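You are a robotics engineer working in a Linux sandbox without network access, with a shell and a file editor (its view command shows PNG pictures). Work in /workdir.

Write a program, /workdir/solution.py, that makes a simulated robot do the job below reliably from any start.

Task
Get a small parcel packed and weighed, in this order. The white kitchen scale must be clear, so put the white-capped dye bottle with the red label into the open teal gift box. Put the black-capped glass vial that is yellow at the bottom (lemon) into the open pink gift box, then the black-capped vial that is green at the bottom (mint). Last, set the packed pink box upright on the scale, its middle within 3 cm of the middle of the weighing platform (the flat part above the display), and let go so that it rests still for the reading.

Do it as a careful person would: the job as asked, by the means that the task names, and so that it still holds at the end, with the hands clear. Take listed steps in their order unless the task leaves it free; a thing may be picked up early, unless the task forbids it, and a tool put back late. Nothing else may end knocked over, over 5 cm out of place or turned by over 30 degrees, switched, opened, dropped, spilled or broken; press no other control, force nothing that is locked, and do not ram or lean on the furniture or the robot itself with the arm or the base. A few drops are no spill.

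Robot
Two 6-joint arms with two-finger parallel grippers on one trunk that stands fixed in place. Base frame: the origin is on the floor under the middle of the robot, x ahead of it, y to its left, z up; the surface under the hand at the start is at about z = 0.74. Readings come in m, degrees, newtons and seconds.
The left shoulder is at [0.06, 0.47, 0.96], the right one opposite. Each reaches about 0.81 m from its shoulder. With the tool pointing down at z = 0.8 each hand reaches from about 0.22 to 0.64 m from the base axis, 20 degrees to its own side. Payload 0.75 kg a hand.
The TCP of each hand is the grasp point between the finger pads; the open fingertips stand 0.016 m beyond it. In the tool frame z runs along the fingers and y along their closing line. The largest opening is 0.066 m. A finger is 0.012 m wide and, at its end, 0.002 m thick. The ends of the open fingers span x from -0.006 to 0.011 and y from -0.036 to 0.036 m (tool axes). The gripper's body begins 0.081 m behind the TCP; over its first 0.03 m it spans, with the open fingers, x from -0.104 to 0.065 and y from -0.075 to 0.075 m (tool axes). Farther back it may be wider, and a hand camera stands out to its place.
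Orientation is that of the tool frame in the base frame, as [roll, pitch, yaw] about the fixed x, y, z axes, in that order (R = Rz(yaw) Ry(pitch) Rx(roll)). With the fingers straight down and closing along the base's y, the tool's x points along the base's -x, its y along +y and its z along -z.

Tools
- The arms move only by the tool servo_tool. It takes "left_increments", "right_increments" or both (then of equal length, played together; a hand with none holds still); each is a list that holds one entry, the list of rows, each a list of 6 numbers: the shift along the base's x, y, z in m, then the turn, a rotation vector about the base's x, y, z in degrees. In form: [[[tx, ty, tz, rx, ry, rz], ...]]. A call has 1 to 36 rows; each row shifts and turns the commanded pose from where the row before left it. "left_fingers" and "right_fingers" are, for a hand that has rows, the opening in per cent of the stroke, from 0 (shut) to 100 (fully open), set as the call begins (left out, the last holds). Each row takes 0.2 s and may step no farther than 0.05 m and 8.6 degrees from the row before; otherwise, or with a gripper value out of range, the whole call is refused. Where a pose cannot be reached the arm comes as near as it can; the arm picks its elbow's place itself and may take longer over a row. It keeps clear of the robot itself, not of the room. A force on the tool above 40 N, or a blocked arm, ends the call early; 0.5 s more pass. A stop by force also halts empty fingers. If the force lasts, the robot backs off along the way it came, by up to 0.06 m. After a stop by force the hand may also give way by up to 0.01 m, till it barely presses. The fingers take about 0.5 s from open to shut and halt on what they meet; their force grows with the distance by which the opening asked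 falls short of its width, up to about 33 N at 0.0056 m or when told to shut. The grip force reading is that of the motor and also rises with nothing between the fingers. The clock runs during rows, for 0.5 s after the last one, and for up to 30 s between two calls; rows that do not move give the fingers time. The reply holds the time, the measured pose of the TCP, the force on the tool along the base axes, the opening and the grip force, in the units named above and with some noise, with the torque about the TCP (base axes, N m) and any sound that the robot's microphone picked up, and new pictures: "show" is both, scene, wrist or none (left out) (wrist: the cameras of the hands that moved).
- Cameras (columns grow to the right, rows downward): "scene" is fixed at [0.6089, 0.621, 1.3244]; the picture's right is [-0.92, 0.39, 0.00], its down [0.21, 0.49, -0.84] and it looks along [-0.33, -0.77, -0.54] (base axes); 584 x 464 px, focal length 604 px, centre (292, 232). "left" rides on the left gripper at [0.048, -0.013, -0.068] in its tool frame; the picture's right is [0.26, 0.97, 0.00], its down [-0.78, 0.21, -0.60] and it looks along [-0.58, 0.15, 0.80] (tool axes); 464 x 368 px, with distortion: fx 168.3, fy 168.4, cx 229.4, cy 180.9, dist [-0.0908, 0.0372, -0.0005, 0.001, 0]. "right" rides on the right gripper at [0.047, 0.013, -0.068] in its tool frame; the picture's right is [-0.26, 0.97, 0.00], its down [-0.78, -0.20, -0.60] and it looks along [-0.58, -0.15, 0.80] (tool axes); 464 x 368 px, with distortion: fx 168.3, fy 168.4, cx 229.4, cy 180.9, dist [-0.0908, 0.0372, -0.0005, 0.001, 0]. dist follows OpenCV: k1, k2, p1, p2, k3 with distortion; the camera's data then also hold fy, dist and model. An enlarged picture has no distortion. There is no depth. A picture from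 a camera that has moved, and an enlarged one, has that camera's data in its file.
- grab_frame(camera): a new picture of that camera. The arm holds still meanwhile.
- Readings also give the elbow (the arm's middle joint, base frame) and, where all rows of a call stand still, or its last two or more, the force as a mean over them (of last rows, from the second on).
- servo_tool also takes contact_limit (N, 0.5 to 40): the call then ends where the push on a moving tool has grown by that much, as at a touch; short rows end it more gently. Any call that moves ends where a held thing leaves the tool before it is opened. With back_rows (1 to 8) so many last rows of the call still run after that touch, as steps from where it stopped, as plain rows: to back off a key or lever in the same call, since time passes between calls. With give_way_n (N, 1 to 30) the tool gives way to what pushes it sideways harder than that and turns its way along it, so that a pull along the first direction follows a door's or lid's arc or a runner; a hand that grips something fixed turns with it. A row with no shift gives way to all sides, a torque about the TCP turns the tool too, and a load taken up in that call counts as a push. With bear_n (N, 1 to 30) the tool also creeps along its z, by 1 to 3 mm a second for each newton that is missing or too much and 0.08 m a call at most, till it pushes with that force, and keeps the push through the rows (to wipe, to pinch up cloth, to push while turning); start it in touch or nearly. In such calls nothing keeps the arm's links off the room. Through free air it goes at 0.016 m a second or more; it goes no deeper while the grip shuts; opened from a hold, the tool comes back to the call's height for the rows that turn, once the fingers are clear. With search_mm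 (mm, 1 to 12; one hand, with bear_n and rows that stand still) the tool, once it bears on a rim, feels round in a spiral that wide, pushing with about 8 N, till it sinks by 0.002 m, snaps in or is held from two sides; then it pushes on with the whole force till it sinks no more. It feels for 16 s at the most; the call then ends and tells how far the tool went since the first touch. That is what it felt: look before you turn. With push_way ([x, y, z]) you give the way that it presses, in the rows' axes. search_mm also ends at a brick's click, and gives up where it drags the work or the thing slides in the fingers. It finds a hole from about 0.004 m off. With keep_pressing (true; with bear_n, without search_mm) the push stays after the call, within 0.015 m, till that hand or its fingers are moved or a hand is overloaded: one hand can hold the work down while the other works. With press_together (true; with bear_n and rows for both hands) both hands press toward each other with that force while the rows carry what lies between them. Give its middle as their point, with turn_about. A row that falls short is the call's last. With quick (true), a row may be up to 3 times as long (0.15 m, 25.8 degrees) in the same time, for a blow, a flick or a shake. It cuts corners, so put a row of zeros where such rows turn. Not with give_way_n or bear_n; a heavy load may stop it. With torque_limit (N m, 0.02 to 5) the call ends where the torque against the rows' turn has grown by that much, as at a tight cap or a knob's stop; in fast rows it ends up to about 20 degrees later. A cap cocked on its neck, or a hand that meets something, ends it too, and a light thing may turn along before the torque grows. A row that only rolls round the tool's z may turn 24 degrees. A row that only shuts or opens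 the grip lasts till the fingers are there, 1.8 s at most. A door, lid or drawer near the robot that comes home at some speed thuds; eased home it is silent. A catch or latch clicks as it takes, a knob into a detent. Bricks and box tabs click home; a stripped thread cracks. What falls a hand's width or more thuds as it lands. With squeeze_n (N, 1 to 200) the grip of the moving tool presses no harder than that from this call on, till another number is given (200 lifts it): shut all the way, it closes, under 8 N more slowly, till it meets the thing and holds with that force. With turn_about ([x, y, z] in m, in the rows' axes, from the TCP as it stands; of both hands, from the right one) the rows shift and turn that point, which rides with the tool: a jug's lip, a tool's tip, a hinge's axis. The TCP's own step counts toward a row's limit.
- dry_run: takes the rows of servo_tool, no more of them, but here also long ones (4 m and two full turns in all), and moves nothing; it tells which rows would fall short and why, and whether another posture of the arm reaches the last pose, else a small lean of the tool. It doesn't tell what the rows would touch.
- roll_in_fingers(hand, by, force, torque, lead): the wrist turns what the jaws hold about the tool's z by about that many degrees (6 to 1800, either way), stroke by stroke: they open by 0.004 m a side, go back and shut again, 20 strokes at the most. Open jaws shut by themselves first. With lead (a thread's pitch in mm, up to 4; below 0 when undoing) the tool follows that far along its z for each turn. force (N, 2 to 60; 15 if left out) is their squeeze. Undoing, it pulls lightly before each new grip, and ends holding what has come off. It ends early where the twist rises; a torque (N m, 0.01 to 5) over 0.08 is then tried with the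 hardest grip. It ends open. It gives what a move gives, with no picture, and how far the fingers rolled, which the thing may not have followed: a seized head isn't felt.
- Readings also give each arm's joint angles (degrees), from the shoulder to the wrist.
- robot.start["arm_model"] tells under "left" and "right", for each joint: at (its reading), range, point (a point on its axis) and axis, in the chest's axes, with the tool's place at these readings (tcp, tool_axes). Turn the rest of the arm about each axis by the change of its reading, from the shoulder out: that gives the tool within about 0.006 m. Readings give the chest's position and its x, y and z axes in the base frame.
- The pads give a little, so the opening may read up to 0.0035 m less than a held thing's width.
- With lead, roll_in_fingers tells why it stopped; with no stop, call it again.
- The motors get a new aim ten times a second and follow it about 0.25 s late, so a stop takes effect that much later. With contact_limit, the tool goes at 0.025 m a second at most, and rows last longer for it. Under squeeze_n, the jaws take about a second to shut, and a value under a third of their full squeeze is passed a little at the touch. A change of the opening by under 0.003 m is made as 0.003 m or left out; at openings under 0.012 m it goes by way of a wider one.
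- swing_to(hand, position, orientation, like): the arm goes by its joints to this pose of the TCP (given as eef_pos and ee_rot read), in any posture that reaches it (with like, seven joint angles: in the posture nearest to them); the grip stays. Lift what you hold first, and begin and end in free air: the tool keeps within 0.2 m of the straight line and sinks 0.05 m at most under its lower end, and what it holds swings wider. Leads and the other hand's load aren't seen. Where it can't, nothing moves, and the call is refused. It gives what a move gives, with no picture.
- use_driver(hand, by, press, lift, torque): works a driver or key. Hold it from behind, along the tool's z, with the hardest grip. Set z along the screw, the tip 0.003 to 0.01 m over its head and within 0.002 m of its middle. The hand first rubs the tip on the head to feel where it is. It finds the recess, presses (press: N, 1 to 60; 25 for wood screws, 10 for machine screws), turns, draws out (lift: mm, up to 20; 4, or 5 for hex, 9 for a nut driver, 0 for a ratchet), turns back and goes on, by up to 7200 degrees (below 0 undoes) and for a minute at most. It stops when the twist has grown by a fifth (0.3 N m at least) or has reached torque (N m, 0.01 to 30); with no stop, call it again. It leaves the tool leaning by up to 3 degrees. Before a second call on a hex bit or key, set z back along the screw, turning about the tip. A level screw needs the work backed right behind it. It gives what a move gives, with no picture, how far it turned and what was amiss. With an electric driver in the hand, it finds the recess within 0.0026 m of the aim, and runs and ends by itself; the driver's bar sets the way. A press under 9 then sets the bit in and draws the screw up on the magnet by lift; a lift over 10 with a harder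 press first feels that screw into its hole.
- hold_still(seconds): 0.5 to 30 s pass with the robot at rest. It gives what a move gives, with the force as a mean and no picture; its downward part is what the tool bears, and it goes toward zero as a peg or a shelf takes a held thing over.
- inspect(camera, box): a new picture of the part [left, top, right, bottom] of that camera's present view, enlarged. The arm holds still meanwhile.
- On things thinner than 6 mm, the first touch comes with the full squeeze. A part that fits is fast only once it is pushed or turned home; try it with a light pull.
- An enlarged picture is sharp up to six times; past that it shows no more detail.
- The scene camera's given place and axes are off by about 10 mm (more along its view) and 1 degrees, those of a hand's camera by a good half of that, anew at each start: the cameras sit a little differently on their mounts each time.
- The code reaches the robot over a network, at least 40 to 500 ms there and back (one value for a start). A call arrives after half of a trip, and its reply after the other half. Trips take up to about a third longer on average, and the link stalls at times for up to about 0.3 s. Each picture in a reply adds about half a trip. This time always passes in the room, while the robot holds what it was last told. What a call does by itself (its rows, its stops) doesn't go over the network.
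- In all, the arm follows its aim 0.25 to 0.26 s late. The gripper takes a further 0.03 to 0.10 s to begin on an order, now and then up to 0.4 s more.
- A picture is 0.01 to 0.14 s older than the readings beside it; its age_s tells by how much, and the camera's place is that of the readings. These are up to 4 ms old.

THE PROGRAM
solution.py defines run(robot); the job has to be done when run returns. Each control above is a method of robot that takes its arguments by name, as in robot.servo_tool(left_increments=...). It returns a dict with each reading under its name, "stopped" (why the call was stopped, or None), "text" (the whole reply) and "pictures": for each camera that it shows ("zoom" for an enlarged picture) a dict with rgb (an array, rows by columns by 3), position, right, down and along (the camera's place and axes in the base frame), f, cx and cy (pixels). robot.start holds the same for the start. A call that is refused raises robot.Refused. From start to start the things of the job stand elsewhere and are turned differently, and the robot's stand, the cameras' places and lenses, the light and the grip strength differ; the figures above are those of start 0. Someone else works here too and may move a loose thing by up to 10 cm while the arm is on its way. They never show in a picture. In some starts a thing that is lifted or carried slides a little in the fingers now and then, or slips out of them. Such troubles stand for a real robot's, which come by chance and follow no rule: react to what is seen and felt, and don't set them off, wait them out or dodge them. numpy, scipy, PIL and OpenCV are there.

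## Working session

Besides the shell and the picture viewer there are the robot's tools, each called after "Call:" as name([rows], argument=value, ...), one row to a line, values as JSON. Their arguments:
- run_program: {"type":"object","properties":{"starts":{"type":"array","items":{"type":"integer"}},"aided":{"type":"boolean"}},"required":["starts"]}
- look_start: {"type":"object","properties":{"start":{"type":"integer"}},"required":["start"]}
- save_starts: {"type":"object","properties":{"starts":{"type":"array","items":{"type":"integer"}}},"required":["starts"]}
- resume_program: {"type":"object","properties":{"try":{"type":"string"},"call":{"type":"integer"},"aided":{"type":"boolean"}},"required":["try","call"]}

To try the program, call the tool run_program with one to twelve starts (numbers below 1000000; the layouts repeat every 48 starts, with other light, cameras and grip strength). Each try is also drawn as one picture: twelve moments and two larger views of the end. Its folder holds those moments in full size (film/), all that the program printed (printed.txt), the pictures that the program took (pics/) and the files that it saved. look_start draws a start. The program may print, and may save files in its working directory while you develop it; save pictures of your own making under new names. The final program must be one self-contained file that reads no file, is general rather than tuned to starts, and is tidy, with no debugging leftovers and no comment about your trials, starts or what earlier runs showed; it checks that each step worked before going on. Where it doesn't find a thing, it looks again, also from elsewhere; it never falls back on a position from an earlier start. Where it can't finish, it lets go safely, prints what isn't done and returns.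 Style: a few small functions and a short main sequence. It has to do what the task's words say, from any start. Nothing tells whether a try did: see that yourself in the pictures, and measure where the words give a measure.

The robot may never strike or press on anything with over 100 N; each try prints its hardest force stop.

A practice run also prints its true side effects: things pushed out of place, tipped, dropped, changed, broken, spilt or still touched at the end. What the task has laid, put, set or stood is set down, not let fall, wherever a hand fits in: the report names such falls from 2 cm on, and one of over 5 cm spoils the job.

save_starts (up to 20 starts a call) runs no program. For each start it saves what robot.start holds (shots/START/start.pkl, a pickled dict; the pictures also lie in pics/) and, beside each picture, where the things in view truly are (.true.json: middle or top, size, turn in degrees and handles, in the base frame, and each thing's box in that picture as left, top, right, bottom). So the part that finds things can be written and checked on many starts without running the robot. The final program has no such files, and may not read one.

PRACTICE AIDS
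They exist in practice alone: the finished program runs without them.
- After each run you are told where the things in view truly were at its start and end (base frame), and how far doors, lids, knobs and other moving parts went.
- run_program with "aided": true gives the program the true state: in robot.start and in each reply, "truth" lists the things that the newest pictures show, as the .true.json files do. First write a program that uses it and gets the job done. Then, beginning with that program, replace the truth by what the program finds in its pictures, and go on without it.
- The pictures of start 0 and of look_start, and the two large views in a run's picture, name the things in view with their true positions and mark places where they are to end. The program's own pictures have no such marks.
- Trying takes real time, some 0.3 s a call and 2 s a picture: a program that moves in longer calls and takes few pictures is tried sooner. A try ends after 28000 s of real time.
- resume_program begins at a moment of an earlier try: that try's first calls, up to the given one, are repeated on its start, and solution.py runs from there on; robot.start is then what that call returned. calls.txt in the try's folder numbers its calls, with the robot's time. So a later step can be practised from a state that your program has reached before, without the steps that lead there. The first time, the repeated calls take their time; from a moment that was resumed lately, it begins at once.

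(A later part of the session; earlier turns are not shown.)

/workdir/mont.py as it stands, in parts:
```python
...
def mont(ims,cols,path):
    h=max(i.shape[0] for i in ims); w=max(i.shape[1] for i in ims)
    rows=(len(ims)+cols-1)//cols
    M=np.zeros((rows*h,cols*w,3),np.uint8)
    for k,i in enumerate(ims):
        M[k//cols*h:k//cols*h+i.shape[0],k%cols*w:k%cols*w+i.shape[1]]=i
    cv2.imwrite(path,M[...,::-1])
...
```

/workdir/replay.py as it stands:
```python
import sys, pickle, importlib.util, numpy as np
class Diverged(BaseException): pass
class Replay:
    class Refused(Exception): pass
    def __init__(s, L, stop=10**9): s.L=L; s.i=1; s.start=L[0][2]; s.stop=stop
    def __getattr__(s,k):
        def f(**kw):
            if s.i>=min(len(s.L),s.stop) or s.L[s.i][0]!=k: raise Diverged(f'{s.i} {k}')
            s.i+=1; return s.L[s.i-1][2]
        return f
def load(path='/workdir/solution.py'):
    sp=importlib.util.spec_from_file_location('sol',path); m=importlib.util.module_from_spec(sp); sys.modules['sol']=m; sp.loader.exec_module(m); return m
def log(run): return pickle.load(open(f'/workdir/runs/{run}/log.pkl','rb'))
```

Call:
run_program(starts=[0,1,3,5,18,19,36,7], aided=true)

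```text
start 0: the program ran to its end; ended at 226 s after 163 calls; force stops 0; side effects: none; picture: runs/010_start0/film.png
truly, at the start (base frame, m): red dye bottle middle [0.358, 0.15, 0.792], turned -90.0 degrees; gift box middle [0.58, 0.144, 0.788], turned -103.0 degrees; lemon scent vial middle [0.48, 0.02, 0.768], turned -90.0 degrees; gift box middle [0.34, -0.099, 0.788], turned 73.0 degrees; mint scent vial middle [0.42, -0.23, 0.768], turned -90.0 degrees; kitchen scale pan top [0.358, 0.15, 0.758], turned -90.0 degrees; vial cap middle [0.42, -0.23, 0.793], turned -90.0 degrees; red dye lid middle [0.358, 0.15, 0.833], turned to -0.0 degrees (shut 0.0, open 165.0); bottle cap middle [0.358, 0.15, 0.823], turned -90.0 degrees; vial cap middle [0.48, 0.02, 0.793], turned -90.0 degrees; kitchen scale tare button middle [0.254, 0.095, 0.759], slid to -0.0 (shut 0.0, open 0.002); kitchen scale middle [0.34, 0.15, 0.749], turned -90.0 degrees; spare cup middle [0.53, -0.26, 0.763], turned -90.0 degrees; stir stick middle [0.59, -0.14, 0.741], turned 70.0 degrees; spare cup middle [0.515, -0.36, 0.763], turned -90.0 degrees
truly, at the end (base frame, m): red dye bottle middle [0.566, 0.147, 0.778], turned -90.0 degrees; gift box middle [0.58, 0.144, 0.788], turned -103.0 degrees; lemon scent vial middle [0.41, 0.157, 0.772], turned -173.0 degrees; gift box middle [0.361, 0.142, 0.806], turned 94.0 degrees; mint scent vial middle [0.379, 0.194, 0.772], turned 93.0 degrees; kitchen scale pan top [0.358, 0.15, 0.758], turned -90.0 degrees; vial cap middle [0.354, 0.193, 0.771], turned 93.0 degrees; kitchen scale middle [0.34, 0.15, 0.749], turned -90.0 degrees; measuring jug middle [0.515, -0.525, 0.812], turned -90.0 degrees; kitchen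 scale tare button middle [0.254, 0.095, 0.759], slid to -0.0 (shut 0.0, open 0.002); spare cup middle [0.515, -0.36, 0.763], turned -90.0 degrees; vial cap middle [0.414, 0.132, 0.771], turned -173.0 degrees; spare cup middle [0.53, -0.26, 0.763], turned -90.0 degrees
truly, parts that move: red dye lid turns from 0 (shut) to 165 (open) degrees: -0 at the start, -0 to -0 on the way, -0 at the end; kitchen scale tare button slides from 0 (shut) to 2 (open) mm: -0 at the start, -0 to -0 on the way, -0 at the end; mould lid turns from 0 (shut) to 172 (open) degrees: -0 at the start, -0 to -0 on the way, -0 at the end; lamp head turns from 0 (shut) to 45 (open) degrees: 0.2 at the start, 0.2 to 0.2 on the way, 0.2 at the end
The parcel is packed and stands on the scale.

start 1: the program ran to its end; ended at 409 s after 345 calls; force stops 0; side effects: none; picture: runs/010_start1/film.png
truly, at the start (base frame, m): red dye bottle middle [0.358, 0.15, 0.792], turned -90.0 degrees; gift box middle [0.561, 0.242, 0.788], turned -14.0 degrees; lemon scent vial middle [0.48, 0.02, 0.768], turned -90.0 degrees; gift box middle [0.331, -0.12, 0.788], turned -96.0 degrees; mint scent vial middle [0.42, -0.23, 0.768], turned -90.0 degrees; kitchen scale pan top [0.358, 0.15, 0.758], turned -90.0 degrees; red dye lid middle [0.358, 0.15, 0.833], turned to -0.0 degrees (shut 0.0, open 165.0); bottle cap middle [0.358, 0.15, 0.823], turned -90.0 degrees; kitchen scale middle [0.34, 0.15, 0.749], turned -90.0 degrees; vial cap middle [0.42, -0.23, 0.793], turned -90.0 degrees; kitchen scale tare button middle [0.254, 0.095, 0.759], slid to -0.0 (shut 0.0, open 0.002); vial cap middle [0.48, 0.02, 0.793], turned -90.0 degrees; spare cup middle [0.53, -0.26, 0.763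], turned -90.0 degrees; stir stick middle [0.59, -0.14, 0.741], turned 70.0 degrees; spare cup middle [0.515, -0.36, 0.763], turned -90.0 degrees
truly, at the end (base frame, m): red dye bottle middle [0.549, 0.243, 0.778], turned -58.0 degrees; gift box middle [0.561, 0.242, 0.788], turned -14.0 degrees; lemon scent vial middle [0.328, 0.156, 0.79], turned 39.0 degrees; gift box middle [0.358, 0.145, 0.806], turned -7.0 degrees; mint scent vial middle [0.375, 0.143, 0.79], turned 89.0 degrees; kitchen scale pan top [0.358, 0.15, 0.758], turned -90.0 degrees; vial cap middle [0.328, 0.156, 0.815], turned 39.0 degrees; vial cap middle [0.375, 0.143, 0.815], turned 89.0 degrees; kitchen scale middle [0.34, 0.15, 0.749], turned -90.0 degrees; measuring jug middle [0.515, -0.525, 0.812], turned -90.0 degrees; kitchen scale tare button middle [0.254, 0.095, 0.759], slid to -0.0 (shut 0.0, open 0.002); spare cup middle [0.515, -0.36, 0.763], turned -90.0 degrees; red dye lid middle [0.549, 0.242, 0.819], turned to 0.0 degrees (shut 0.0, open 165.0); bottle cap middle [0.549, 0.243, 0.809], turned -58.0 degrees; spare cup middle [0.53, -0.26, 0.763], turned -90.0 degrees
truly, parts that move: red dye lid turns from 0 (shut) to 165 (open) degrees: -0 at the start, -0 to -0 on the way, 0 at the end; kitchen scale tare button slides from 0 (shut) to 2 (open) mm: -0 at the start, -0 to -0 on the way, -0 at the end; mould lid turns from 0 (shut) to 172 (open) degrees: -0 at the start, -0 to -0 on the way, -0 at the end
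Trying again: the dye bottle isn't where it was
Trying again: the dye bottle isn't where it was
solution.py:1113: RuntimeWarning: invalid value encountered in arccos
  _wrap(Bench, 'plan', lambda r, dt, b, thing, *a: _say('PLAN', thing.name, r[0].name, f'head{bearing(r[2][:, 1]) - 90:.0f} tilt{np.degrees(np.arccos(-r[2][2, 2])):.0f} {dt:.1f}s'))
The parcel is packed and stands on the scale.

start 3: the program ran to its end; ended at 53 s after 29 calls; force stops 0; side effects: none; picture: runs/010_start3/film.png
truly, at the start (base frame, m): red dye bottle middle [0.358, 0.15, 0.792], turned -90.0 degrees; gift box middle [0.55, 0.212, 0.788], turned -15.0 degrees; lemon scent vial middle [0.48, 0.02, 0.768], turned -90.0 degrees; gift box middle [0.329, -0.024, 0.788], turned -8.0 degrees; mint scent vial middle [0.42, -0.23, 0.768], turned -90.0 degrees; kitchen scale pan top [0.358, 0.15, 0.758], turned -90.0 degrees; red dye lid middle [0.358, 0.15, 0.833], turned to -0.0 degrees (shut 0.0, open 165.0); vial cap middle [0.42, -0.23, 0.793], turned -90.0 degrees; bottle cap middle [0.358, 0.15, 0.823], turned -90.0 degrees; vial cap middle [0.48, 0.02, 0.793], turned -90.0 degrees; kitchen scale tare button middle [0.254, 0.095, 0.759], slid to -0.0 (shut 0.0, open 0.002); kitchen scale middle [0.34, 0.15, 0.749], turned -90.0 degrees; spare cup middle [0.53, -0.26, 0.763], turned -90.0 degrees; stir stick middle [0.59, -0.14, 0.741], turned 70.0 degrees; spare cup middle [0.515, -0.36, 0.763], turned -90.0 degrees
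truly, at the end (base frame, m): red dye bottle middle [0.358, 0.15, 0.792], turned -90.0 degrees; gift box middle [0.55, 0.212, 0.788], turned -15.0 degrees; lemon scent vial middle [0.48, 0.02, 0.768], turned -90.0 degrees; gift box middle [0.329, -0.024, 0.788], turned -8.0 degrees; mint scent vial middle [0.42, -0.23, 0.768], turned -90.0 degrees; kitchen scale pan top [0.358, 0.15, 0.758], turned -90.0 degrees; red dye lid middle [0.358, 0.15, 0.833], turned to -0.0 degrees (shut 0.0, open 165.0); vial cap middle [0.42, -0.23, 0.793], turned -90.0 degrees; bottle cap middle [0.358, 0.15, 0.823], turned -90.0 degrees; kitchen scale middle [0.34, 0.15, 0.749], turned -90.0 degrees; measuring jug middle [0.515, -0.525, 0.812], turned -90.0 degrees; kitchen scale tare button middle [0.254, 0.095, 0.759], slid to -0.0 (shut 0.0, open 0.002); spare cup middle [0.515, -0.36, 0.763], turned -90.0 degrees; spare cup middle [0.53, -0.26, 0.763], turned -90.0 degrees
truly, parts that move: red dye lid turns from 0 (shut) to 165 (open) degrees: -0 at the start, -0 to -0 on the way, -0 at the end; kitchen scale tare button slides from 0 (shut) to 2 (open) mm: -0 at the start, -0 to -0 on the way, -0 at the end; mould lid turns from 0 (shut) to 172 (open) degrees: -0 at the start, -0 to -0 on the way, -0 at the end
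Stopped, as the scale can't be found. Not done: dye bottle to teal box; lemon vial to pink box; mint vial to pink box; pink box to scale

start 5: the program ran to its end; ended at 253 s after 281 calls; force stops 0; side effects: none; picture: runs/010_start5/film.png
truly, at the start (base frame, m): red dye bottle middle [0.358, 0.15, 0.792], turned -90.0 degrees; gift box middle [0.573, 0.238, 0.788], turned 72.0 degrees; lemon scent vial middle [0.48, 0.02, 0.768], turned -90.0 degrees; gift box middle [0.364, -0.092, 0.788], turned 48.0 degrees; mint scent vial middle [0.42, -0.23, 0.768], turned -90.0 degrees; kitchen scale pan top [0.358, 0.15, 0.758], turned -90.0 degrees; red dye lid middle [0.358, 0.15, 0.833], turned to -0.0 degrees (shut 0.0, open 165.0); bottle cap middle [0.358, 0.15, 0.823], turned -90.0 degrees; vial cap middle [0.42, -0.23, 0.793], turned -90.0 degrees; vial cap middle [0.48, 0.02, 0.793], turned -90.0 degrees; kitchen scale middle [0.34, 0.15, 0.749], turned -90.0 degrees; kitchen scale tare button middle [0.254, 0.095, 0.759], slid to -0.0 (shut 0.0, open 0.002); spare cup middle [0.53, -0.26, 0.763], turned -90.0 degrees; stir stick middle [0.59, -0.14, 0.741], turned 70.0 degrees; spare cup middle [0.515, -0.36, 0.763], turned -90.0 degrees
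truly, at the end (base frame, m): red dye bottle middle [0.551, 0.245, 0.778], turned -100.0 degrees; gift box middle [0.573, 0.238, 0.788], turned 72.0 degrees; lemon scent vial middle [0.371, 0.155, 0.79], turned -110.0 degrees; gift box middle [0.353, 0.155, 0.806], turned 7.0 degrees; mint scent vial middle [0.331, 0.155, 0.79], turned -131.0 degrees; kitchen scale pan top [0.358, 0.15, 0.758], turned -90.0 degrees; vial cap middle [0.331, 0.155, 0.815], turned -131.0 degrees; vial cap middle [0.371, 0.155, 0.815], turned -110.0 degrees; kitchen scale middle [0.34, 0.15, 0.749], turned -90.0 degrees; kitchen scale tare button middle [0.254, 0.095, 0.759], slid to -0.0 (shut 0.0, open 0.002); measuring jug middle [0.515, -0.525, 0.812], turned -90.0 degrees; spare cup middle [0.515, -0.36, 0.763], turned -90.0 degrees; red dye lid middle [0.551, 0.246, 0.819], turned to -0.0 degrees (shut 0.0, open 165.0); bottle cap middle [0.551, 0.245, 0.809], turned -100.0 degrees; spare cup middle [0.53, -0.26, 0.763], turned -90.0 degrees
truly, parts that move: red dye lid turns from 0 (shut) to 165 (open) degrees: -0 at the start, -0 to -0 on the way, -0 at the end; kitchen scale tare button slides from 0 (shut) to 2 (open) mm: -0 at the start, -0 to -0 on the way, -0 at the end; mould lid turns from 0 (shut) to 172 (open) degrees: -0 at the start, -0 to -0 on the way, -0 at the end
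Trying again: the dye bottle isn't where it was
Trying again: the dye bottle isn't where it was
Trying again: the dye bottle isn't where it was
Trying again: the dye bottle isn't where it was
solution.py:1113: RuntimeWarning: invalid value encountered in arccos
  _wrap(Bench, 'plan', lambda r, dt, b, thing, *a: _say('PLAN', thing.name, r[0].name, f'head{bearing(r[2][:, 1]) - 90:.0f} tilt{np.degrees(np.arccos(-r[2][2, 2])):.0f} {dt:.1f}s'))
The parcel is packed and stands on the scale.

start 18: the program ran to its end; ended at 312 s after 313 calls; force stops 0; side effects: none; picture: runs/010_start18/film.png
truly, at the start (base frame, m): red dye bottle middle [0.358, 0.15, 0.792], turned -90.0 degrees; gift box middle [0.562, 0.203, 0.788], turned 122.0 degrees; lemon scent vial middle [0.48, 0.02, 0.768], turned -90.0 degrees; gift box middle [0.391, -0.135, 0.788], turned -95.0 degrees; mint scent vial middle [0.42, -0.23, 0.768], turned -90.0 degrees; kitchen scale pan top [0.358, 0.15, 0.758], turned -90.0 degrees; red dye lid middle [0.358, 0.15, 0.833], turned to -0.0 degrees (shut 0.0, open 165.0); bottle cap middle [0.358, 0.15, 0.823], turned -90.0 degrees; kitchen scale middle [0.34, 0.15, 0.749], turned -90.0 degrees; kitchen scale tare button middle [0.254, 0.095, 0.759], slid to -0.0 (shut 0.0, open 0.002); vial cap middle [0.48, 0.02, 0.793], turned -90.0 degrees; vial cap middle [0.42, -0.23, 0.793], turned -90.0 degrees; spare cup middle [0.53, -0.26, 0.763], turned -90.0 degrees
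truly, at the end (base frame, m): red dye bottle middle [0.551, 0.215, 0.778], turned -100.0 degrees; gift box middle [0.562, 0.203, 0.788], turned 122.0 degrees; lemon scent vial middle [0.357, 0.159, 0.79], turned 60.0 degrees; gift box middle [0.357, 0.15, 0.806], turned 5.0 degrees; mint scent vial middle [0.321, 0.147, 0.79], turned 6.0 degrees; kitchen scale pan top [0.358, 0.15, 0.758], turned -90.0 degrees; vial cap middle [0.321, 0.147, 0.815], turned 6.0 degrees; vial cap middle [0.357, 0.159, 0.815], turned 60.0 degrees; kitchen scale middle [0.34, 0.15, 0.749], turned -90.0 degrees; measuring jug middle [0.515, -0.525, 0.812], turned -90.0 degrees; kitchen scale tare button middle [0.254, 0.095, 0.759], slid to -0.0 (shut 0.0, open 0.002); spare cup middle [0.515, -0.36, 0.763], turned -90.0 degrees; red dye lid middle [0.55, 0.215, 0.819], turned to -0.0 degrees (shut 0.0, open 165.0); spare cup middle [0.53, -0.26, 0.763], turned -90.0 degrees; bottle cap middle [0.551, 0.215, 0.809], turned -100.0 degrees
truly, parts that move: red dye lid turns from 0 (shut) to 165 (open) degrees: -0 at the start, -0 to 0.1 on the way, -0 at the end; kitchen scale tare button slides from 0 (shut) to 2 (open) mm: -0 at the start, -0 to -0 on the way, -0 at the end; mould lid turns from 0 (shut) to 172 (open) degrees: -0 at the start, -0 to -0 on the way, -0 at the end
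The parcel is packed and stands on the scale.

start 19: the program ran to its end; ended at 311 s after 287 calls; force stops 0; side effects: none; picture: runs/010_start19/film.png
truly, at the start (base frame, m): red dye bottle middle [0.408, 0.1, 0.792], turned -90.0 degrees; gift box middle [0.618, 0.167, 0.788], turned 177.0 degrees; lemon scent vial middle [0.53, -0.03, 0.768], turned -90.0 degrees; gift box middle [0.381, -0.088, 0.788], turned 164.0 degrees; mint scent vial middle [0.47, -0.28, 0.768], turned -90.0 degrees; kitchen scale pan top [0.408, 0.1, 0.758], turned -90.0 degrees; red dye lid middle [0.408, 0.1, 0.833], turned to -0.0 degrees (shut 0.0, open 165.0); bottle cap middle [0.408, 0.1, 0.823], turned -90.0 degrees; kitchen scale tare button middle [0.304, 0.045, 0.759], slid to -0.0 (shut 0.0, open 0.002); kitchen scale middle [0.39, 0.1, 0.749], turned -90.0 degrees; vial cap middle [0.47, -0.28, 0.793], turned -90.0 degrees; vial cap middle [0.53, -0.03, 0.793], turned -90.0 degrees; spare cup middle [0.58, -0.31, 0.763], turned -90.0 degrees; stir stick middle [0.64, -0.19, 0.741], turned 70.0 degrees
truly, at the end (base frame, m): red dye bottle middle [0.61, 0.172, 0.778], turned -9.0 degrees; gift box middle [0.618, 0.167, 0.788], turned 177.0 degrees; lemon scent vial middle [0.4, -0.061, 0.772], turned -83.0 degrees; gift box middle [0.381, -0.088, 0.788], turned 164.0 degrees; mint scent vial middle [0.379, -0.102, 0.772], turned -50.0 degrees; kitchen scale pan top [0.408, 0.1, 0.758], turned -90.0 degrees; vial cap middle [0.379, -0.102, 0.797], turned -50.0 degrees; kitchen scale middle [0.39, 0.1, 0.749], turned -90.0 degrees; kitchen scale tare button middle [0.304, 0.045, 0.759], slid to -0.0 (shut 0.0, open 0.002); spare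 cup middle [0.565, -0.41, 0.763], turned -90.0 degrees
truly, parts that move: red dye lid turns from 0 (shut) to 165 (open) degrees: -0 at the start, -0 to -0 on the way, -0 at the end; kitchen scale tare button slides from 0 (shut) to 2 (open) mm: -0 at the start, -0 to -0 on the way, -0 at the end; mould lid turns from 0 (shut) to 172 (open) degrees: -0 at the start, -0 to -0 on the way, -0 at the end
Trying again: the pink box isn't where it was
Trying again: the pink box isn't where it was
solution.py:1113: RuntimeWarning: invalid value encountered in arccos
  _wrap(Bench, 'plan', lambda r, dt, b, thing, *a: _say('PLAN', thing.name, r[0].name, f'head{bearing(r[2][:, 1]) - 90:.0f} tilt{np.degrees(np.arccos(-r[2][2, 2])):.0f} {dt:.1f}s'))
Trying again: the pink box has moved
Trying again: the pink box has moved
Trying again: the pink box has moved
Trying again: the pink box has moved
Trying again: the pink box has moved
Trying again: the pink box has moved
Trying again: the pink box has moved
Trying again: the pink box has moved
Trying again: the pink box has moved
Stopped, as the pink box doesn't get to the scale. Not done: pink box to scale

start 36: the program ran to its end; ended at 214 s after 237 calls; force stops 0; side effects: none; picture: runs/010_start36/film.png
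truly, at the start (base frame, m): red dye bottle middle [0.358, 0.15, 0.792], turned -90.0 degrees; gift box middle [0.675, 0.143, 0.788], turned -89.0 degrees; lemon scent vial middle [0.48, 0.02, 0.768], turned -90.0 degrees; gift box middle [0.332, -0.017, 0.788], turned -91.0 degrees; mint scent vial middle [0.42, -0.23, 0.768], turned -90.0 degrees; kitchen scale pan top [0.358, 0.15, 0.758], turned -90.0 degrees; red dye lid middle [0.358, 0.15, 0.833], turned to -0.0 degrees (shut 0.0, open 165.0); bottle cap middle [0.358, 0.15, 0.823], turned -90.0 degrees; kitchen scale middle [0.34, 0.15, 0.749], turned -90.0 degrees; kitchen scale tare button middle [0.254, 0.095, 0.759], slid to -0.0 (shut 0.0, open 0.002); vial cap middle [0.42, -0.23, 0.793], turned -90.0 degrees; vial cap middle [0.48, 0.02, 0.793], turned -90.0 degrees; spare cup middle [0.53, -0.26, 0.763], turned -90.0 degrees; stir stick middle [0.59, -0.14, 0.741], turned 70.0 degrees; spare cup middle [0.515, -0.36, 0.763], turned -90.0 degrees
truly, at the end (base frame, m): red dye bottle middle [0.679, 0.15, 0.778], turned -106.0 degrees; gift box middle [0.675, 0.143, 0.788], turned -89.0 degrees; lemon scent vial middle [0.359, 0.114, 0.79], turned -109.0 degrees; gift box middle [0.355, 0.147, 0.806], turned -81.0 degrees; mint scent vial middle [0.349, 0.162, 0.79], turned -20.0 degrees; kitchen scale pan top [0.358, 0.15, 0.758], turned -90.0 degrees; vial cap middle [0.349, 0.162, 0.815], turned -20.0 degrees; vial cap middle [0.359, 0.114, 0.815], turned -109.0 degrees; kitchen scale middle [0.34, 0.15, 0.749], turned -90.0 degrees; kitchen scale tare button middle [0.254, 0.095, 0.759], slid to -0.0 (shut 0.0, open 0.002); measuring jug middle [0.515, -0.525, 0.812], turned -90.0 degrees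; spare cup middle [0.515, -0.36, 0.763], turned -90.0 degrees; spare cup middle [0.53, -0.26, 0.763], turned -90.0 degrees
truly, parts that move: red dye lid turns from 0 (shut) to 165 (open) degrees: -0 at the start, -0 to 0.1 on the way, -0 at the end; kitchen scale tare button slides from 0 (shut) to 2 (open) mm: -0 at the start, -0 to -0 on the way, -0 at the end; mould lid turns from 0 (shut) to 172 (open) degrees: -0 at the start, -0 to -0 on the way, -0 at the end
The parcel is packed and stands on the scale.

start 7: the program ran to its end; ended at 78 s after 99 calls; force stops 0; side effects: none; picture: runs/010_start7/film.png
truly, at the start (base frame, m): red dye bottle middle [0.308, 0.15, 0.792], turned -90.0 degrees; gift box middle [0.493, 0.174, 0.788], turned 3.0 degrees; lemon scent vial middle [0.43, 0.02, 0.768], turned -90.0 degrees; gift box middle [0.281, -0.133, 0.788], turned 95.0 degrees; mint scent vial middle [0.37, -0.23, 0.768], turned -90.0 degrees; kitchen scale pan top [0.308, 0.15, 0.758], turned -90.0 degrees; red dye lid middle [0.308, 0.15, 0.833], turned to -0.0 degrees (shut 0.0, open 165.0); bottle cap middle [0.308, 0.15, 0.823], turned -90.0 degrees; kitchen scale tare button middle [0.204, 0.095, 0.759], slid to -0.0 (shut 0.0, open 0.002); vial cap middle [0.37, -0.23, 0.793], turned -90.0 degrees; kitchen scale middle [0.29, 0.15, 0.749], turned -90.0 degrees; vial cap middle [0.43, 0.02, 0.793], turned -90.0 degrees; spare cup middle [0.48, -0.26, 0.763], turned -90.0 degrees
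truly, at the end (base frame, m): red dye bottle middle [0.308, 0.15, 0.792], turned -90.0 degrees; gift box middle [0.493, 0.174, 0.788], turned 3.0 degrees; lemon scent vial middle [0.43, 0.02, 0.768], turned -90.0 degrees; gift box middle [0.281, -0.133, 0.788], turned 95.0 degrees; mint scent vial middle [0.37, -0.23, 0.768], turned -90.0 degrees; kitchen scale pan top [0.308, 0.15, 0.758], turned -90.0 degrees; vial cap middle [0.37, -0.23, 0.793], turned -90.0 degrees; red dye lid middle [0.308, 0.15, 0.833], turned to -0.0 degrees (shut 0.0, open 165.0); bottle cap middle [0.308, 0.15, 0.823], turned -90.0 degrees; measuring jug middle [0.465, -0.525, 0.812], turned -90.0 degrees; spare cup middle [0.465, -0.36, 0.763], turned -90.0 degrees; kitchen scale middle [0.29, 0.15, 0.749], turned -90.0 degrees; kitchen scale tare button middle [0.204, 0.095, 0.759], slid to -0.0 (shut 0.0, open 0.002); spare cup middle [0.48, -0.26, 0.763], turned -90.0 degrees
truly, parts that move: red dye lid turns from 0 (shut) to 165 (open) degrees: -0 at the start, -0 to -0 on the way, -0 at the end; kitchen scale tare button slides from 0 (shut) to 2 (open) mm: -0 at the start, -0 to -0 on the way, -0 at the end; mould lid turns from 0 (shut) to 172 (open) degrees: -0 at the start, -0 to -0 on the way, -0 at the end
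Trying again: there's no way in sight to bring the dye bottle to the teal box
Trying again: there's no way in sight to bring the dye bottle to the teal box
Trying again: there's no way in sight to bring the dye bottle to the teal box
Trying again: there's no way in sight to bring the dye bottle to the teal box
Trying again: there's no way in sight to bring the dye bottle to the teal box
Trying again: there's no way in sight to bring the dye bottle to the teal box
Trying again: there's no way in sight to bring the dye bottle to the teal box
Trying again: there's no way in sight to bring the dye bottle to the teal box
Trying again: there's no way in sight to bring the dye bottle to the teal box
Stopped, as the dye bottle doesn't get to the teal box. Not done: dye bottle to teal box; lemon vial to pink box; mint vial to pink box; pink box to scale
```

```bash
cd /workdir; head -34 runs/010_start3/dev.txt | cut -c1-150; echo ======; grep -v search runs/010_start7/dev.txt | head -48 | cut -c1-150
```

```text
[2]   mv l [-101.3  213.2  -96.5] 1d  -> [ 200.8  399.  1006.5] F [ 8. -5.  5.] gap 0.066 t2 
[3]   mv r [-137.6 -294.2  -22.1] 1d  -> [ 200.1 -398.7 1008.7] F [9. 5. 5.] gap 0.066 t5 
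[4]  search scale 0.42 [0.61, 0.49, 0.44, 0.43] 1.5s
[4]  fit scene scale m0.65 s1.00 False [0.323 0.138 0.756] err [-17. -12.  16.] tilt [ 1.6 -0.4] yaw1
[4]  fit scene scale m0.57 s1.00 False [0.323 0.139 0.755] err [-17. -12.  15.] tilt [ 1.5 -0.5] yaw-179
[4]  fit scene scale m0.68 s0.39 None [ 0.709 -0.087  0.74 ] err [ 369. -237.   -0.] tilt [0.1 0. ] yaw91
[4]  fit scene scale m0.41 s0.66 False [ 0.709 -0.087  0.74 ] err [ 369. -237.   -0.] tilt [0.3 0. ] yaw-89
[4]  fit scene scale m0.32 s1.00 False [0.251 0.04  0.742] err [ -89. -110.    2.] tilt [ 0.3 -0.6] yaw1
[4]  fit scene scale m0.35 s1.00 False [0.229 0.051 0.732] err [-111.  -99.   -8.] tilt [-3.   0.8] yaw173
[4] SPOT scene scale None
[4]  search pink box 0.42 [0.8, 0.43, 0.35, 0.3] 0.9s
[4]  fit scene pink box m0.81 s1.00 True [ 0.316 -0.038  0.757] err [-12. -14.  17.] tilt [1.  0.2] yaw83
[4] SPOT scene pink box m0.81 s1.00 [ 0.316 -0.038  0.757] [-12. -14.  17.]
[4]  search teal box 0.42 [0.87, 0.53, 0.43, 0.33] 0.8s
[4]  fit scene teal box m0.97 s1.00 True [0.532 0.206 0.751] err [-17.  -6.  11.] tilt [ 1.  -0.4] yaw76
[4] SPOT scene teal box m0.97 s1.00 [0.532 0.206 0.751] [-17.  -6.  11.]
[4]  search dye bottle 0.42 [0.48, 0.39, 0.39, 0.37] 0.8s
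[5]  fit scene dye bottle m0.74 s1.00 True [0.329 0.163 0.744] err [-30.  15.  -9.] tilt [-0.7  2.1] yaw-3
[5] SPOT scene dye bottle m0.74 s1.00 [0.329 0.163 0.744] [-30.  15.  -9.]
[5]  search lemon vial 0.42 [0.9, 0.87, 0.53, 0.5] 0.7s
[6]  fit scene lemon vial m0.83 s1.00 False [ 0.405 -0.238  0.738] err [ -75. -257.   -0.] tilt [0.7 0.3] yaw-2
[7]  fit scene lemon vial m0.79 s1.00 True [0.463 0.018 0.741] err [-17.  -2.   2.] tilt [0.3 0.5] yaw-0
[7] SPOT scene lemon vial m0.79 s1.00 [0.463 0.018 0.741] [-17.  -2.   2.]
[7]  search mint vial 0.42 [0.9, 0.87, 0.53, 0.5] 0.7s
[8]  fit scene mint vial m0.82 s1.00 True [ 0.405 -0.238  0.738] err [-15.  -8.  -0.] tilt [0.8 0.3] yaw-3
[8] SPOT scene mint vial m0.82 s1.00 [ 0.405 -0.238  0.738] [-15.  -8.  -0.]
[9]   mv r [129.9 238.7 -28.7] 32d  -> [ 327.3 -167.1  974.8] F [ -9. -11.  -3.] gap 0.066 t13 
[10]  search scale 0.42 [0.44, 0.43, 0.42, 0.38] 1.3s
[10]  fit right scale m0.54 s0.62 None [ 0.707 -0.1    0.74 ] err [ 366. -250.   -0.] tilt [-0.3 -0.3] yaw87
[10]  fit right scale m0.42 s0.80 False [ 0.705 -0.101  0.741] err [ 365. -251.    1.] tilt [-0.3 -0.5] yaw-92
[10]  fit right scale m0.55 s0.62 False [ 0.688 -0.403  0.74 ] err [ 348. -553.    0.] tilt [ 0.1 -0.2] yaw87
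[10]  fit right scale m0.96 s0.36 None [ 0.688 -0.403  0.74 ] err [ 348. -553.    0.] tilt [ 0.1 -0.2] yaw-93
[10]  fit right scale m0.62 s0.51 None [ 0.875 -0.106  0.739] err [ 535. -256.   -1.] tilt [0.1 0.1] yaw86
[10]  fit right scale m0.41 s0.78 False [ 0.88  -0.108  0.737] err [ 540. -258.   -3.] tilt [ 0.7 -0.5] yaw-93
======
[2]   mv l [-67.2 288.2 -94.7] 1d  -> [ 201.   398.4 1006.5] F [ 8. -5.  5.] gap 0.0659 t3 
[3]   mv r [ -69.5 -291.7  -91.9] 1d  -> [ 199.3 -401.9 1003.4] F [8. 6. 2.] gap 0.0659 t5 
[4]  fit scene scale m0.91 s1.00 True [0.311 0.143 0.739] err [21. -7. -1.] tilt [-0.1  0.1] yaw-0
[4] SPOT scene scale m0.91 s1.00 [0.311 0.143 0.739] [21. -7. -1.]
[4]  fit scene pink box m0.93 s1.00 True [ 0.297 -0.14   0.737] err [16. -5. -3.] tilt [-0.   1.4] yaw5
[4] SPOT scene pink box m0.93 s1.00 [ 0.297 -0.14   0.737] [16. -5. -3.]
[4]  fit scene teal box m0.85 s1.00 True [0.512 0.167 0.738] err [19. -6. -1.] tilt [0.1 0.7] yaw2
[4] SPOT scene teal box m0.85 s1.00 [0.512 0.167 0.738] [19. -6. -1.]
[5]  fit scene dye bottle m0.26 s0.59 False [ 0.623 -0.013  0.739] err [ 316. -163.  -14.] tilt [1.6 0.4] yaw-0
[6]  fit scene dye bottle m0.14 s1.00 True [0.246 0.05  0.739] err [ -62. -100.  -14.] tilt [0.3 0.3] yaw0
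[7]  fit scene dye bottle m0.14 s1.00 True [0.247 0.05  0.739] err [ -61. -100.  -14.] tilt [ 0.  -0.2] yaw0
[8]  fit scene dye bottle m0.19 s1.00 False [0.222 0.106 0.774] err [-91. -83. -18.] tilt [ -6.3 -56.9] yaw83
[9]  fit scene dye bottle m0.13 s0.96 False [ 0.16  -0.094  0.755] err [-148. -283.  -37.] tilt [ -0.1 -57.3] yaw-90
[10]  fit scene dye bottle m0.20 s1.00 True [0.166 0.067 0.774] err [-103.  -86.  -18.] tilt [57.2 -4. ] yaw-2
[10] SPOT scene dye bottle None
[11]  fit scene lemon vial m0.78 s1.00 True [0.449 0.013 0.738] err [19. -7. -0.] tilt [-0.1  0.4] yaw1
[11] SPOT scene lemon vial m0.78 s1.00 [0.449 0.013 0.738] [19. -7. -0.]
[12]  fit scene mint vial m0.66 s1.00 True [ 0.387 -0.237  0.738] err [17. -7. -0.] tilt [0.2 0.4] yaw5
[13]  fit scene mint vial m0.02 s0.61 None [0.514 0.14  0.743] err [144. 370.   4.] tilt [0.1 0.1] yaw0
[14]  fit scene mint vial m0.20 s0.56 None [0.568 0.225 0.743] err [198. 456.   4.] tilt [0.3 0. ] yaw0
[15]  fit scene mint vial m0.29 s0.63 None [0.566 0.244 0.752] err [199. 444. -16.] tilt [  5.3 -57. ] yaw-85
[16]  fit scene mint vial m0.55 s1.00 True [0.229 0.173 0.765] err [-140.  373.   -3.] tilt [  1.1 -57.3] yaw91
[17]  fit scene mint vial m0.37 s0.39 None [0.569 0.184 0.752] err [201. 385. -16.] tilt [  4.3 -57.1] yaw94
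[17] SPOT scene mint vial m0.66 s1.00 [ 0.387 -0.237  0.738] [17. -7. -0.]
[18]   mv r [130.7 241.9 -23.4] 32d  -> [ 326.2 -165.5  979.4] F [ -7. -10.  -1.] gap 0.0659 t29 
[19]  fit right scale m0.94 s0.41 None [0.285 0.124 0.729] err [ -6. -26. -11.] tilt [-0.9  4.3] yaw4
[19] SPOT right scale m0.94 s0.41 [0.285 0.124 0.729] [ -6. -26. -11.]
[19]  fit right pink box m1.00 s0.62 None [ 0.29  -0.149  0.734] err [  8. -14.  -5.] tilt [-0.9  1.7] yaw8
[19] SPOT right pink box m1.00 s0.62 [ 0.29  -0.149  0.734] [  8. -14.  -5.]
[19] LEAN right [ 2.4 -1.4  0. ] 3.0 mount [ 2.2 -1.5 -6.5]
[20]   mv r [-126.2 -234.5   17.6] 32d  -> [ 205.  -392.3  999.2] F [8. 7. 3.] gap 0.0659 t31 
[21]   mv l [ 129.  -238.4  -26.5] 32d  -> [325.  168.4 975. ] F [-7.  8. -2.] gap 0.0659 t33 
[22]  fit left scale m1.00 s0.43 None [0.299 0.161 0.739] err [ 9. 11. -1.] tilt [-0.5 -0.8] yaw-4
[22] SPOT left scale m1.00 s0.43 [0.299 0.161 0.739] [ 9. 11. -1.]
[22]  fit left pink box m0.82 s0.30 True [ 0.272 -0.125  0.734] err [-9.  9. -5.] tilt [-0.6  2. ] yaw4
[22] SPOT left pink box m0.82 s0.30 [ 0.272 -0.125  0.734] [-9.  9. -5.]
[22]  fit left teal box m0.92 s0.76 True [0.505 0.171 0.743] err [10. -4.  3.] tilt [-1.9 -0.7] yaw-2
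[22] SPOT left teal box m0.92 s0.76 [0.505 0.171 0.743] [10. -4.  3.]
[22] LEAN left [-1.1  0.9  0. ] 1.5 mount [-3.2  7.6  6.1]
[22]  fit left scale m1.00 s0.43 None [0.293 0.161 0.74 ] err [ 3. 11.  0.] tilt [-0.  -0.2] yaw-4
[22] SPOT left scale m1.00 s0.43 [0.293 0.161 0.74 ] [ 3. 11.  0.]
[22]  fit left pink box m0.75 s0.30 True [ 0.268 -0.12   0.739] err [-13.  14.  -1.] tilt [-0.2  0.6] yaw5
[22] SPOT left pink box m0.75 s0.30 [ 0.268 -0.12   0.739] [-13.  14.  -1.]
[22]  fit left teal box m0.91 s0.76 True [0.499 0.17  0.739] err [ 6. -4. -0.] tilt [-0.4 -0.4] yaw-2
[22] SPOT left teal box m0.91 s0.76 [0.499 0.17  0.739] [ 6. -4. -0.]
[24]  fit left dye bottle m0.68 s1.00 True [ 0.84  -0.175  0.74 ] err [ 532. -326.  -14.] tilt [-0.8 -0.4] yaw-0
[25]  fit left dye bottle m0.69 s1.00 True [ 0.84  -0.175  0.74 ] err [ 532. -326.  -13.] tilt [-0.8 -0.5] yaw-0
[26]  fit left dye bottle m0.22 s1.00 True [ 0.835 -0.052  0.741] err [ 527. -202.  -12.] tilt [-0.2 -0.2] yaw0
```

```bash
cd /workdir && python3 - <<'E'
from replay import *; from mont import mont; import cv2
ims=[]
for run in('010_start3','010_start7'):
    L=log(run); P=[r['pictures'][kw['camera']]['rgb'] for c,kw,r in L if c=='grab_frame'][:3]; ims+=P
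mont(ims,3,'v/w.png')
E
```

```text
(no output)
```

View /workdir/v/w.png

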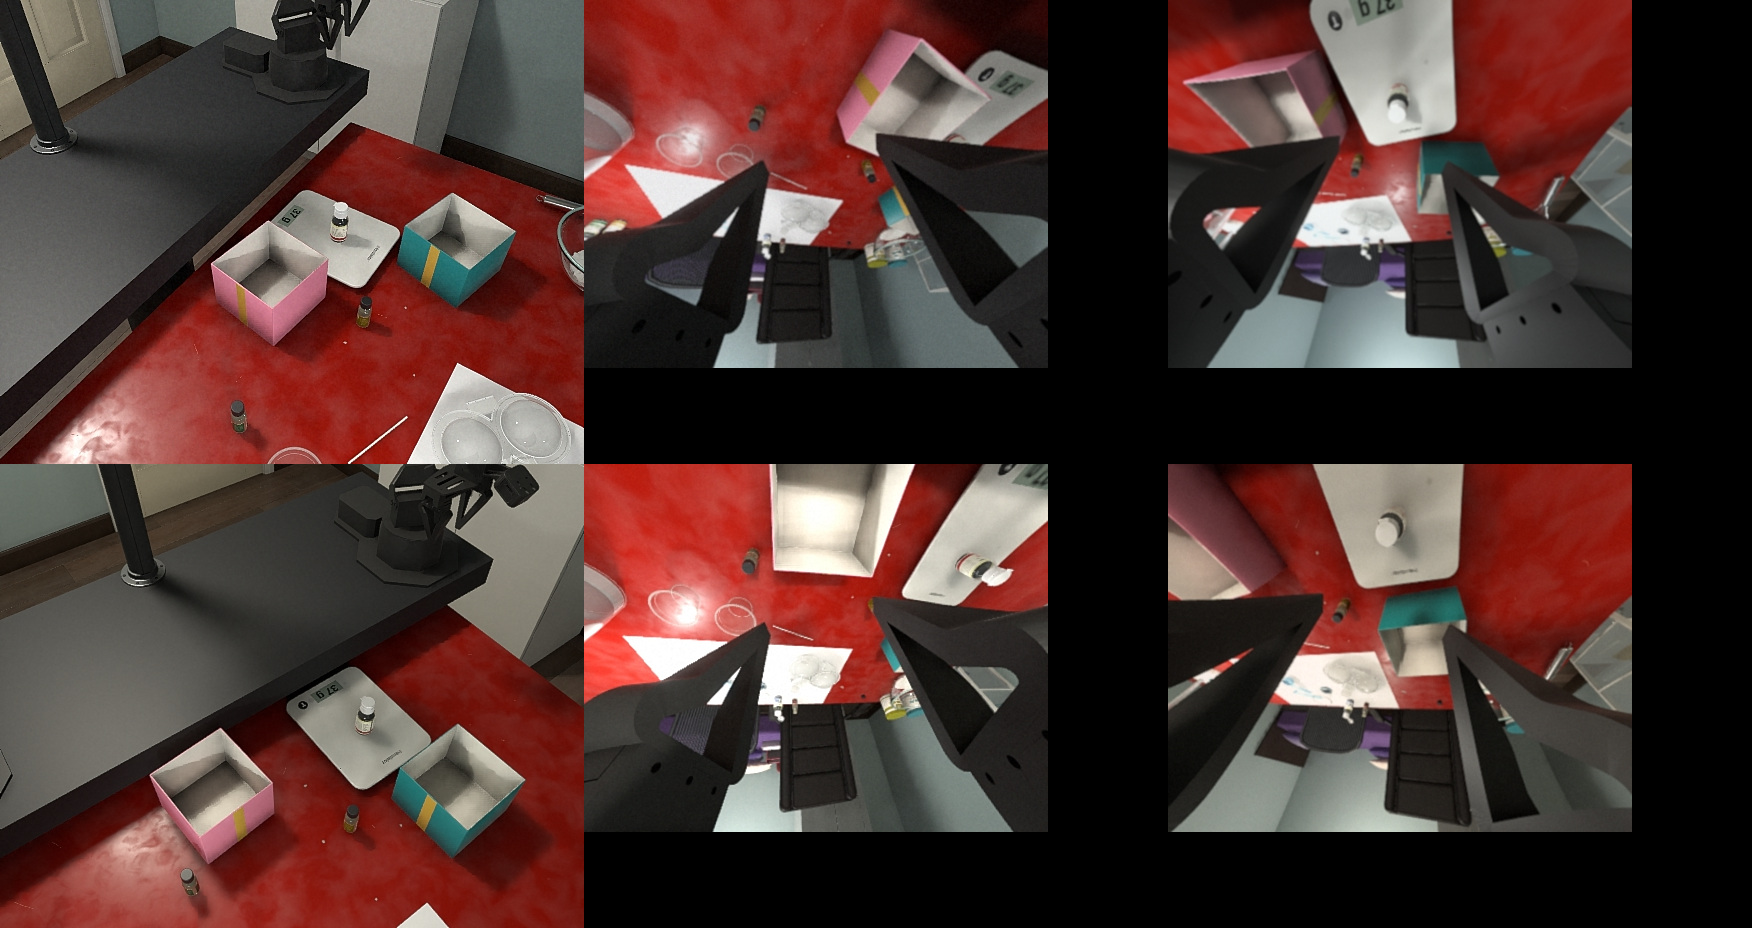

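```bash
cd /workdir && grep -E "SPOT|LEAN|mv|fit left scale" runs/010_start3/dev.txt | sed -n 9,40p | cut -c1-130; echo =====; grep -E "bottle|LEAN" runs/010_start5/dev.txt | head -40 | cut -c1-130
```

```text
[9]   mv r [129.9 238.7 -28.7] 32d  -> [ 327.3 -167.1  974.8] F [ -9. -11.  -3.] gap 0.066 t13 
[10] SPOT right scale None
[10] SPOT right pink box m0.79 s0.79 [ 0.337 -0.022  0.743] [8. 1. 3.]
[10] LEAN right [-0.4  0.   0. ] -2.1 mount [ 2.5 -4.  -2.2]
[11]   mv r [-127.3 -232.9   27.3] 32d  -> [ 201.9 -392.3 1009.2] F [9. 6. 6.] gap 0.066 t17 
[12]   mv l [ 129.2 -239.   -26.5] 32d  -> [324.7 167.  973.9] F [-9. 11. -2.] gap 0.066 t19 
[13]  fit left scale m0.96 s0.63 None [0.337 0.15  0.74 ] err [-3. -0.  0.] tilt [0.6 0.8] yaw1
[13]  fit left scale m0.63 s0.67 False [0.335 0.15  0.741] err [-5. -0.  1.] tilt [-0.3  0.3] yaw-179
[13]  fit left scale m0.02 s0.14 None [ 0.357 -0.115  0.74 ] err [  17. -265.    0.] tilt [0. 0.] yaw75
[13]  fit left scale m0.02 s0.14 None [ 0.357 -0.115  0.74 ] err [  17. -265.    0.] tilt [0. 0.] yaw-105
[13]  fit left scale m0.40 s1.00 False [ 0.87  -0.062  0.733] err [ 530. -212.   -7.] tilt [ 0.2 -0.8] yaw92
[13]  fit left scale m0.35 s1.00 False [ 0.861 -0.06   0.738] err [ 521. -210.   -2.] tilt [0.2 0.1] yaw-89
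[13] SPOT left scale None
[13] SPOT left pink box m0.82 s0.65 [ 0.327 -0.024  0.742] [-0.  1.  2.]
[13] SPOT left teal box m0.80 s0.60 [0.549 0.213 0.736] [-2. -2. -4.]
[13] LEAN left [ 1.  -0.9  0. ] -1.7 mount [ 4.4  2.2 -6.7]
[13]  fit left scale m0.96 s0.66 None [0.343 0.15  0.739] err [ 3. -0. -1.] tilt [-0.2  0.5] yaw0
[13]  fit left scale m0.65 s0.71 False [0.341 0.15  0.74 ] err [ 1. -0.  0.] tilt [-0.6  0.2] yaw-180
[13]  fit left scale m0.00 s0.14 None [ 0.405 -0.095  0.74 ] err [  65. -245.    0.] tilt [0. 0.] yaw176
[13]  fit left scale m0.00 s0.09 None [ 0.355 -0.135  0.74 ] err [  15. -285.    0.] tilt [0. 0.] yaw-10
[13]  fit left scale m0.38 s0.11 None [0.655 0.22  0.739] err [315.  70.  -1.] tilt [-0.   0.1] yaw87
[13]  fit left scale m0.38 s0.11 None [0.655 0.22  0.739] err [315.  70.  -1.] tilt [-0.   0.1] yaw-93
[13] SPOT left scale None
[13] SPOT left pink box m0.83 s0.65 [ 0.333 -0.023  0.741] [4. 1. 2.]
[13] SPOT left teal box m0.68 s0.61 [0.547 0.209 0.742] [-4. -3.  2.]
[14]  fit left scale m0.95 s0.62 None [0.343 0.15  0.74 ] err [3. 0. 0.] tilt [-0.3  0.3] yaw0
[14]  fit left scale m0.64 s0.70 False [0.341 0.15  0.741] err [1. 0. 1.] tilt [-0.4  0.3] yaw-180
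[14]  fit left scale m0.56 s0.03 None [0.665 0.224 0.74 ] err [325.  74.  -0.] tilt [-0.  0.] yaw86
[14]  fit left scale m0.56 s0.03 None [0.665 0.224 0.74 ] err [325.  74.  -0.] tilt [-0.  0.] yaw-94
[14]  fit left scale m0.00 s0.12 None [ 0.405 -0.095  0.74 ] err [  65. -245.    0.] tilt [0. 0.] yaw176
[14]  fit left scale m0.00 s0.13 None [ 0.355 -0.135  0.74 ] err [  15. -285.    0.] tilt [0. 0.] yaw-16
[14] SPOT left scale None
=====
[4]  search dye bottle 0.42 [0.47, 0.4, 0.39, 0.36] 0.8s
[5]  fit scene dye bottle m0.87 s1.00 True [0.344 0.165 0.762] err [-13.  16.   8.] tilt [0.7 0.7] yaw2
[5] SPOT scene dye bottle m0.87 s1.00 [0.344 0.165 0.762] [-13.  16.   8.]
[10] LEAN right [1.2 1.1 0. ] -1.4 mount [ 2.2 -0.1  5.5]
[13] LEAN left [-1.6  1.   0. ] -0.1 mount [-5.7  7.   4.9]
[13] PLAN dye bottle left head-48 tilt12 1.0s
[17]  fit left dye bottle m0.59 s1.00 True [0.358 0.144 0.759] err [-1. -6.  5.] tilt [-0.2  0.2] yaw0
[17]  search dye bottle 0.12 [0.36, 0.35, 0.31, 0.26] 0.1s
[18]  fit left dye bottle m0.60 s1.00 True [0.358 0.144 0.758] err [-0. -6.  5.] tilt [0.  0.1] yaw0
[19]  fit left dye bottle m0.61 s1.00 True [0.358 0.143 0.757] err [-0. -7.  4.] tilt [ 0.1 -0. ] yaw0
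[20]  fit left dye bottle m0.59 s1.00 True [0.358 0.143 0.757] err [-0. -6.  4.] tilt [-0.  0.] yaw-0
[20]  search dye bottle 0.12 [0.34, 0.32, 0.32, 0.25] 0.9s
[21]  fit left dye bottle m0.19 s1.00 False [0.461 0.193 0.755] err [119.  79. -37.] tilt [23.3 52.4] yaw66
[21]  fit left dye bottle m0.35 s0.41 True [0.237 0.148 0.773] err [-111.  -40.  -19.] tilt [ 14.8 -55.3] yaw103
[22]  fit left dye bottle m0.08 s1.00 False [0.332 0.198 0.774] err [ -7.  14. -18.] tilt [ 27.3 -50.4] yaw-61
[22] SPOT left dye bottle m0.59 s1.00 [0.358 0.144 0.759] [-1. -6.  5.]
[22] PLAN dye bottle left head-48 tilt12 1.0s
[26]  fit left dye bottle m0.55 s1.00 True [0.359 0.142 0.755] err [ 1. -8.  2.] tilt [-0.6  0.3] yaw0
[26]  search dye bottle 0.12 [0.42, 0.3, 0.24, 0.23] 0.1s
[26]  fit left dye bottle m0.61 s1.00 True [0.363 0.139 0.76 ] err [  4. -10.   7.] tilt [-0.9  0.9] yaw-0
[26]  fit left dye bottle m0.55 s1.00 True [0.359 0.142 0.755] err [ 1. -8.  2.] tilt [-0.6  0.3] yaw0
[26]  fit left dye bottle m0.61 s1.00 True [0.363 0.139 0.76 ] err [  4. -10.   7.] tilt [-0.9  0.9] yaw-0
[26]  search dye bottle 0.12 [0.36, 0.31, 0.26, 0.25] 0.9s
[27]  fit left dye bottle m0.18 s1.00 False [0.475 0.246 0.755] err [112.  58. -37.] tilt [ -8.1 -56.7] yaw82
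[28]  fit left dye bottle m0.15 s1.00 False [0.407 0.041 0.756] err [  87. -114.  -36.] tilt [56.8 -7.8] yaw-8
[28]  fit left dye bottle m0.30 s0.71 False [0.216 0.037 0.756] err [-104. -109.  -36.] tilt [56.9  6.8] yaw7
[28] SPOT left dye bottle m0.61 s1.00 [0.363 0.139 0.76 ] [  4. -10.   7.]
[30]  fit left dye bottle m0.57 s1.00 False [0.362 0.139 0.761] err [  4. -10.   7.] tilt [-0.2  0.7] yaw0
[30]  search dye bottle 0.12 [0.38, 0.26, 0.22, 0.15] 0.1s
[30]  fit left dye bottle m0.57 s1.00 False [0.362 0.139 0.761] err [  4. -10.   7.] tilt [-0.2  0.7] yaw0
[30]  fit left dye bottle m0.57 s1.00 False [0.362 0.139 0.761] err [  4. -10.   7.] tilt [-0.2  0.7] yaw0
[31]  fit left dye bottle m0.15 s0.68 False [0.5   0.203 0.741] err [142.  53. -12.] tilt [0. 0.] yaw-0
[31]  search dye bottle 0.12 [0.4, 0.32, 0.3, 0.26] 0.9s
[32]  fit left dye bottle m0.18 s0.99 False [0.473 0.246 0.754] err [111.  58. -38.] tilt [ -4.6 -57.1] yaw85
[33]  fit left dye bottle m0.20 s1.00 False [0.47  0.084 0.756] err [ 110. -104.  -37.] tilt [ -4.2 -57.1] yaw86
[33]  fit left dye bottle m0.43 s0.62 None [0.315 0.037 0.755] err [  -4. -110.  -37.] tilt [57.1  4.5] yaw4
[33] SPOT left dye bottle None
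[33] PRINT Trying again: the dye bottle isn't where it was
[36]  fit left dye bottle m0.58 s1.00 True [0.36  0.142 0.757] err [ 1. -7.  4.] tilt [-1.   1.6] yaw-0
[36]  search dye bottle 0.12 [0.43, 0.24, 0.17, 0.16] 0.1s
```

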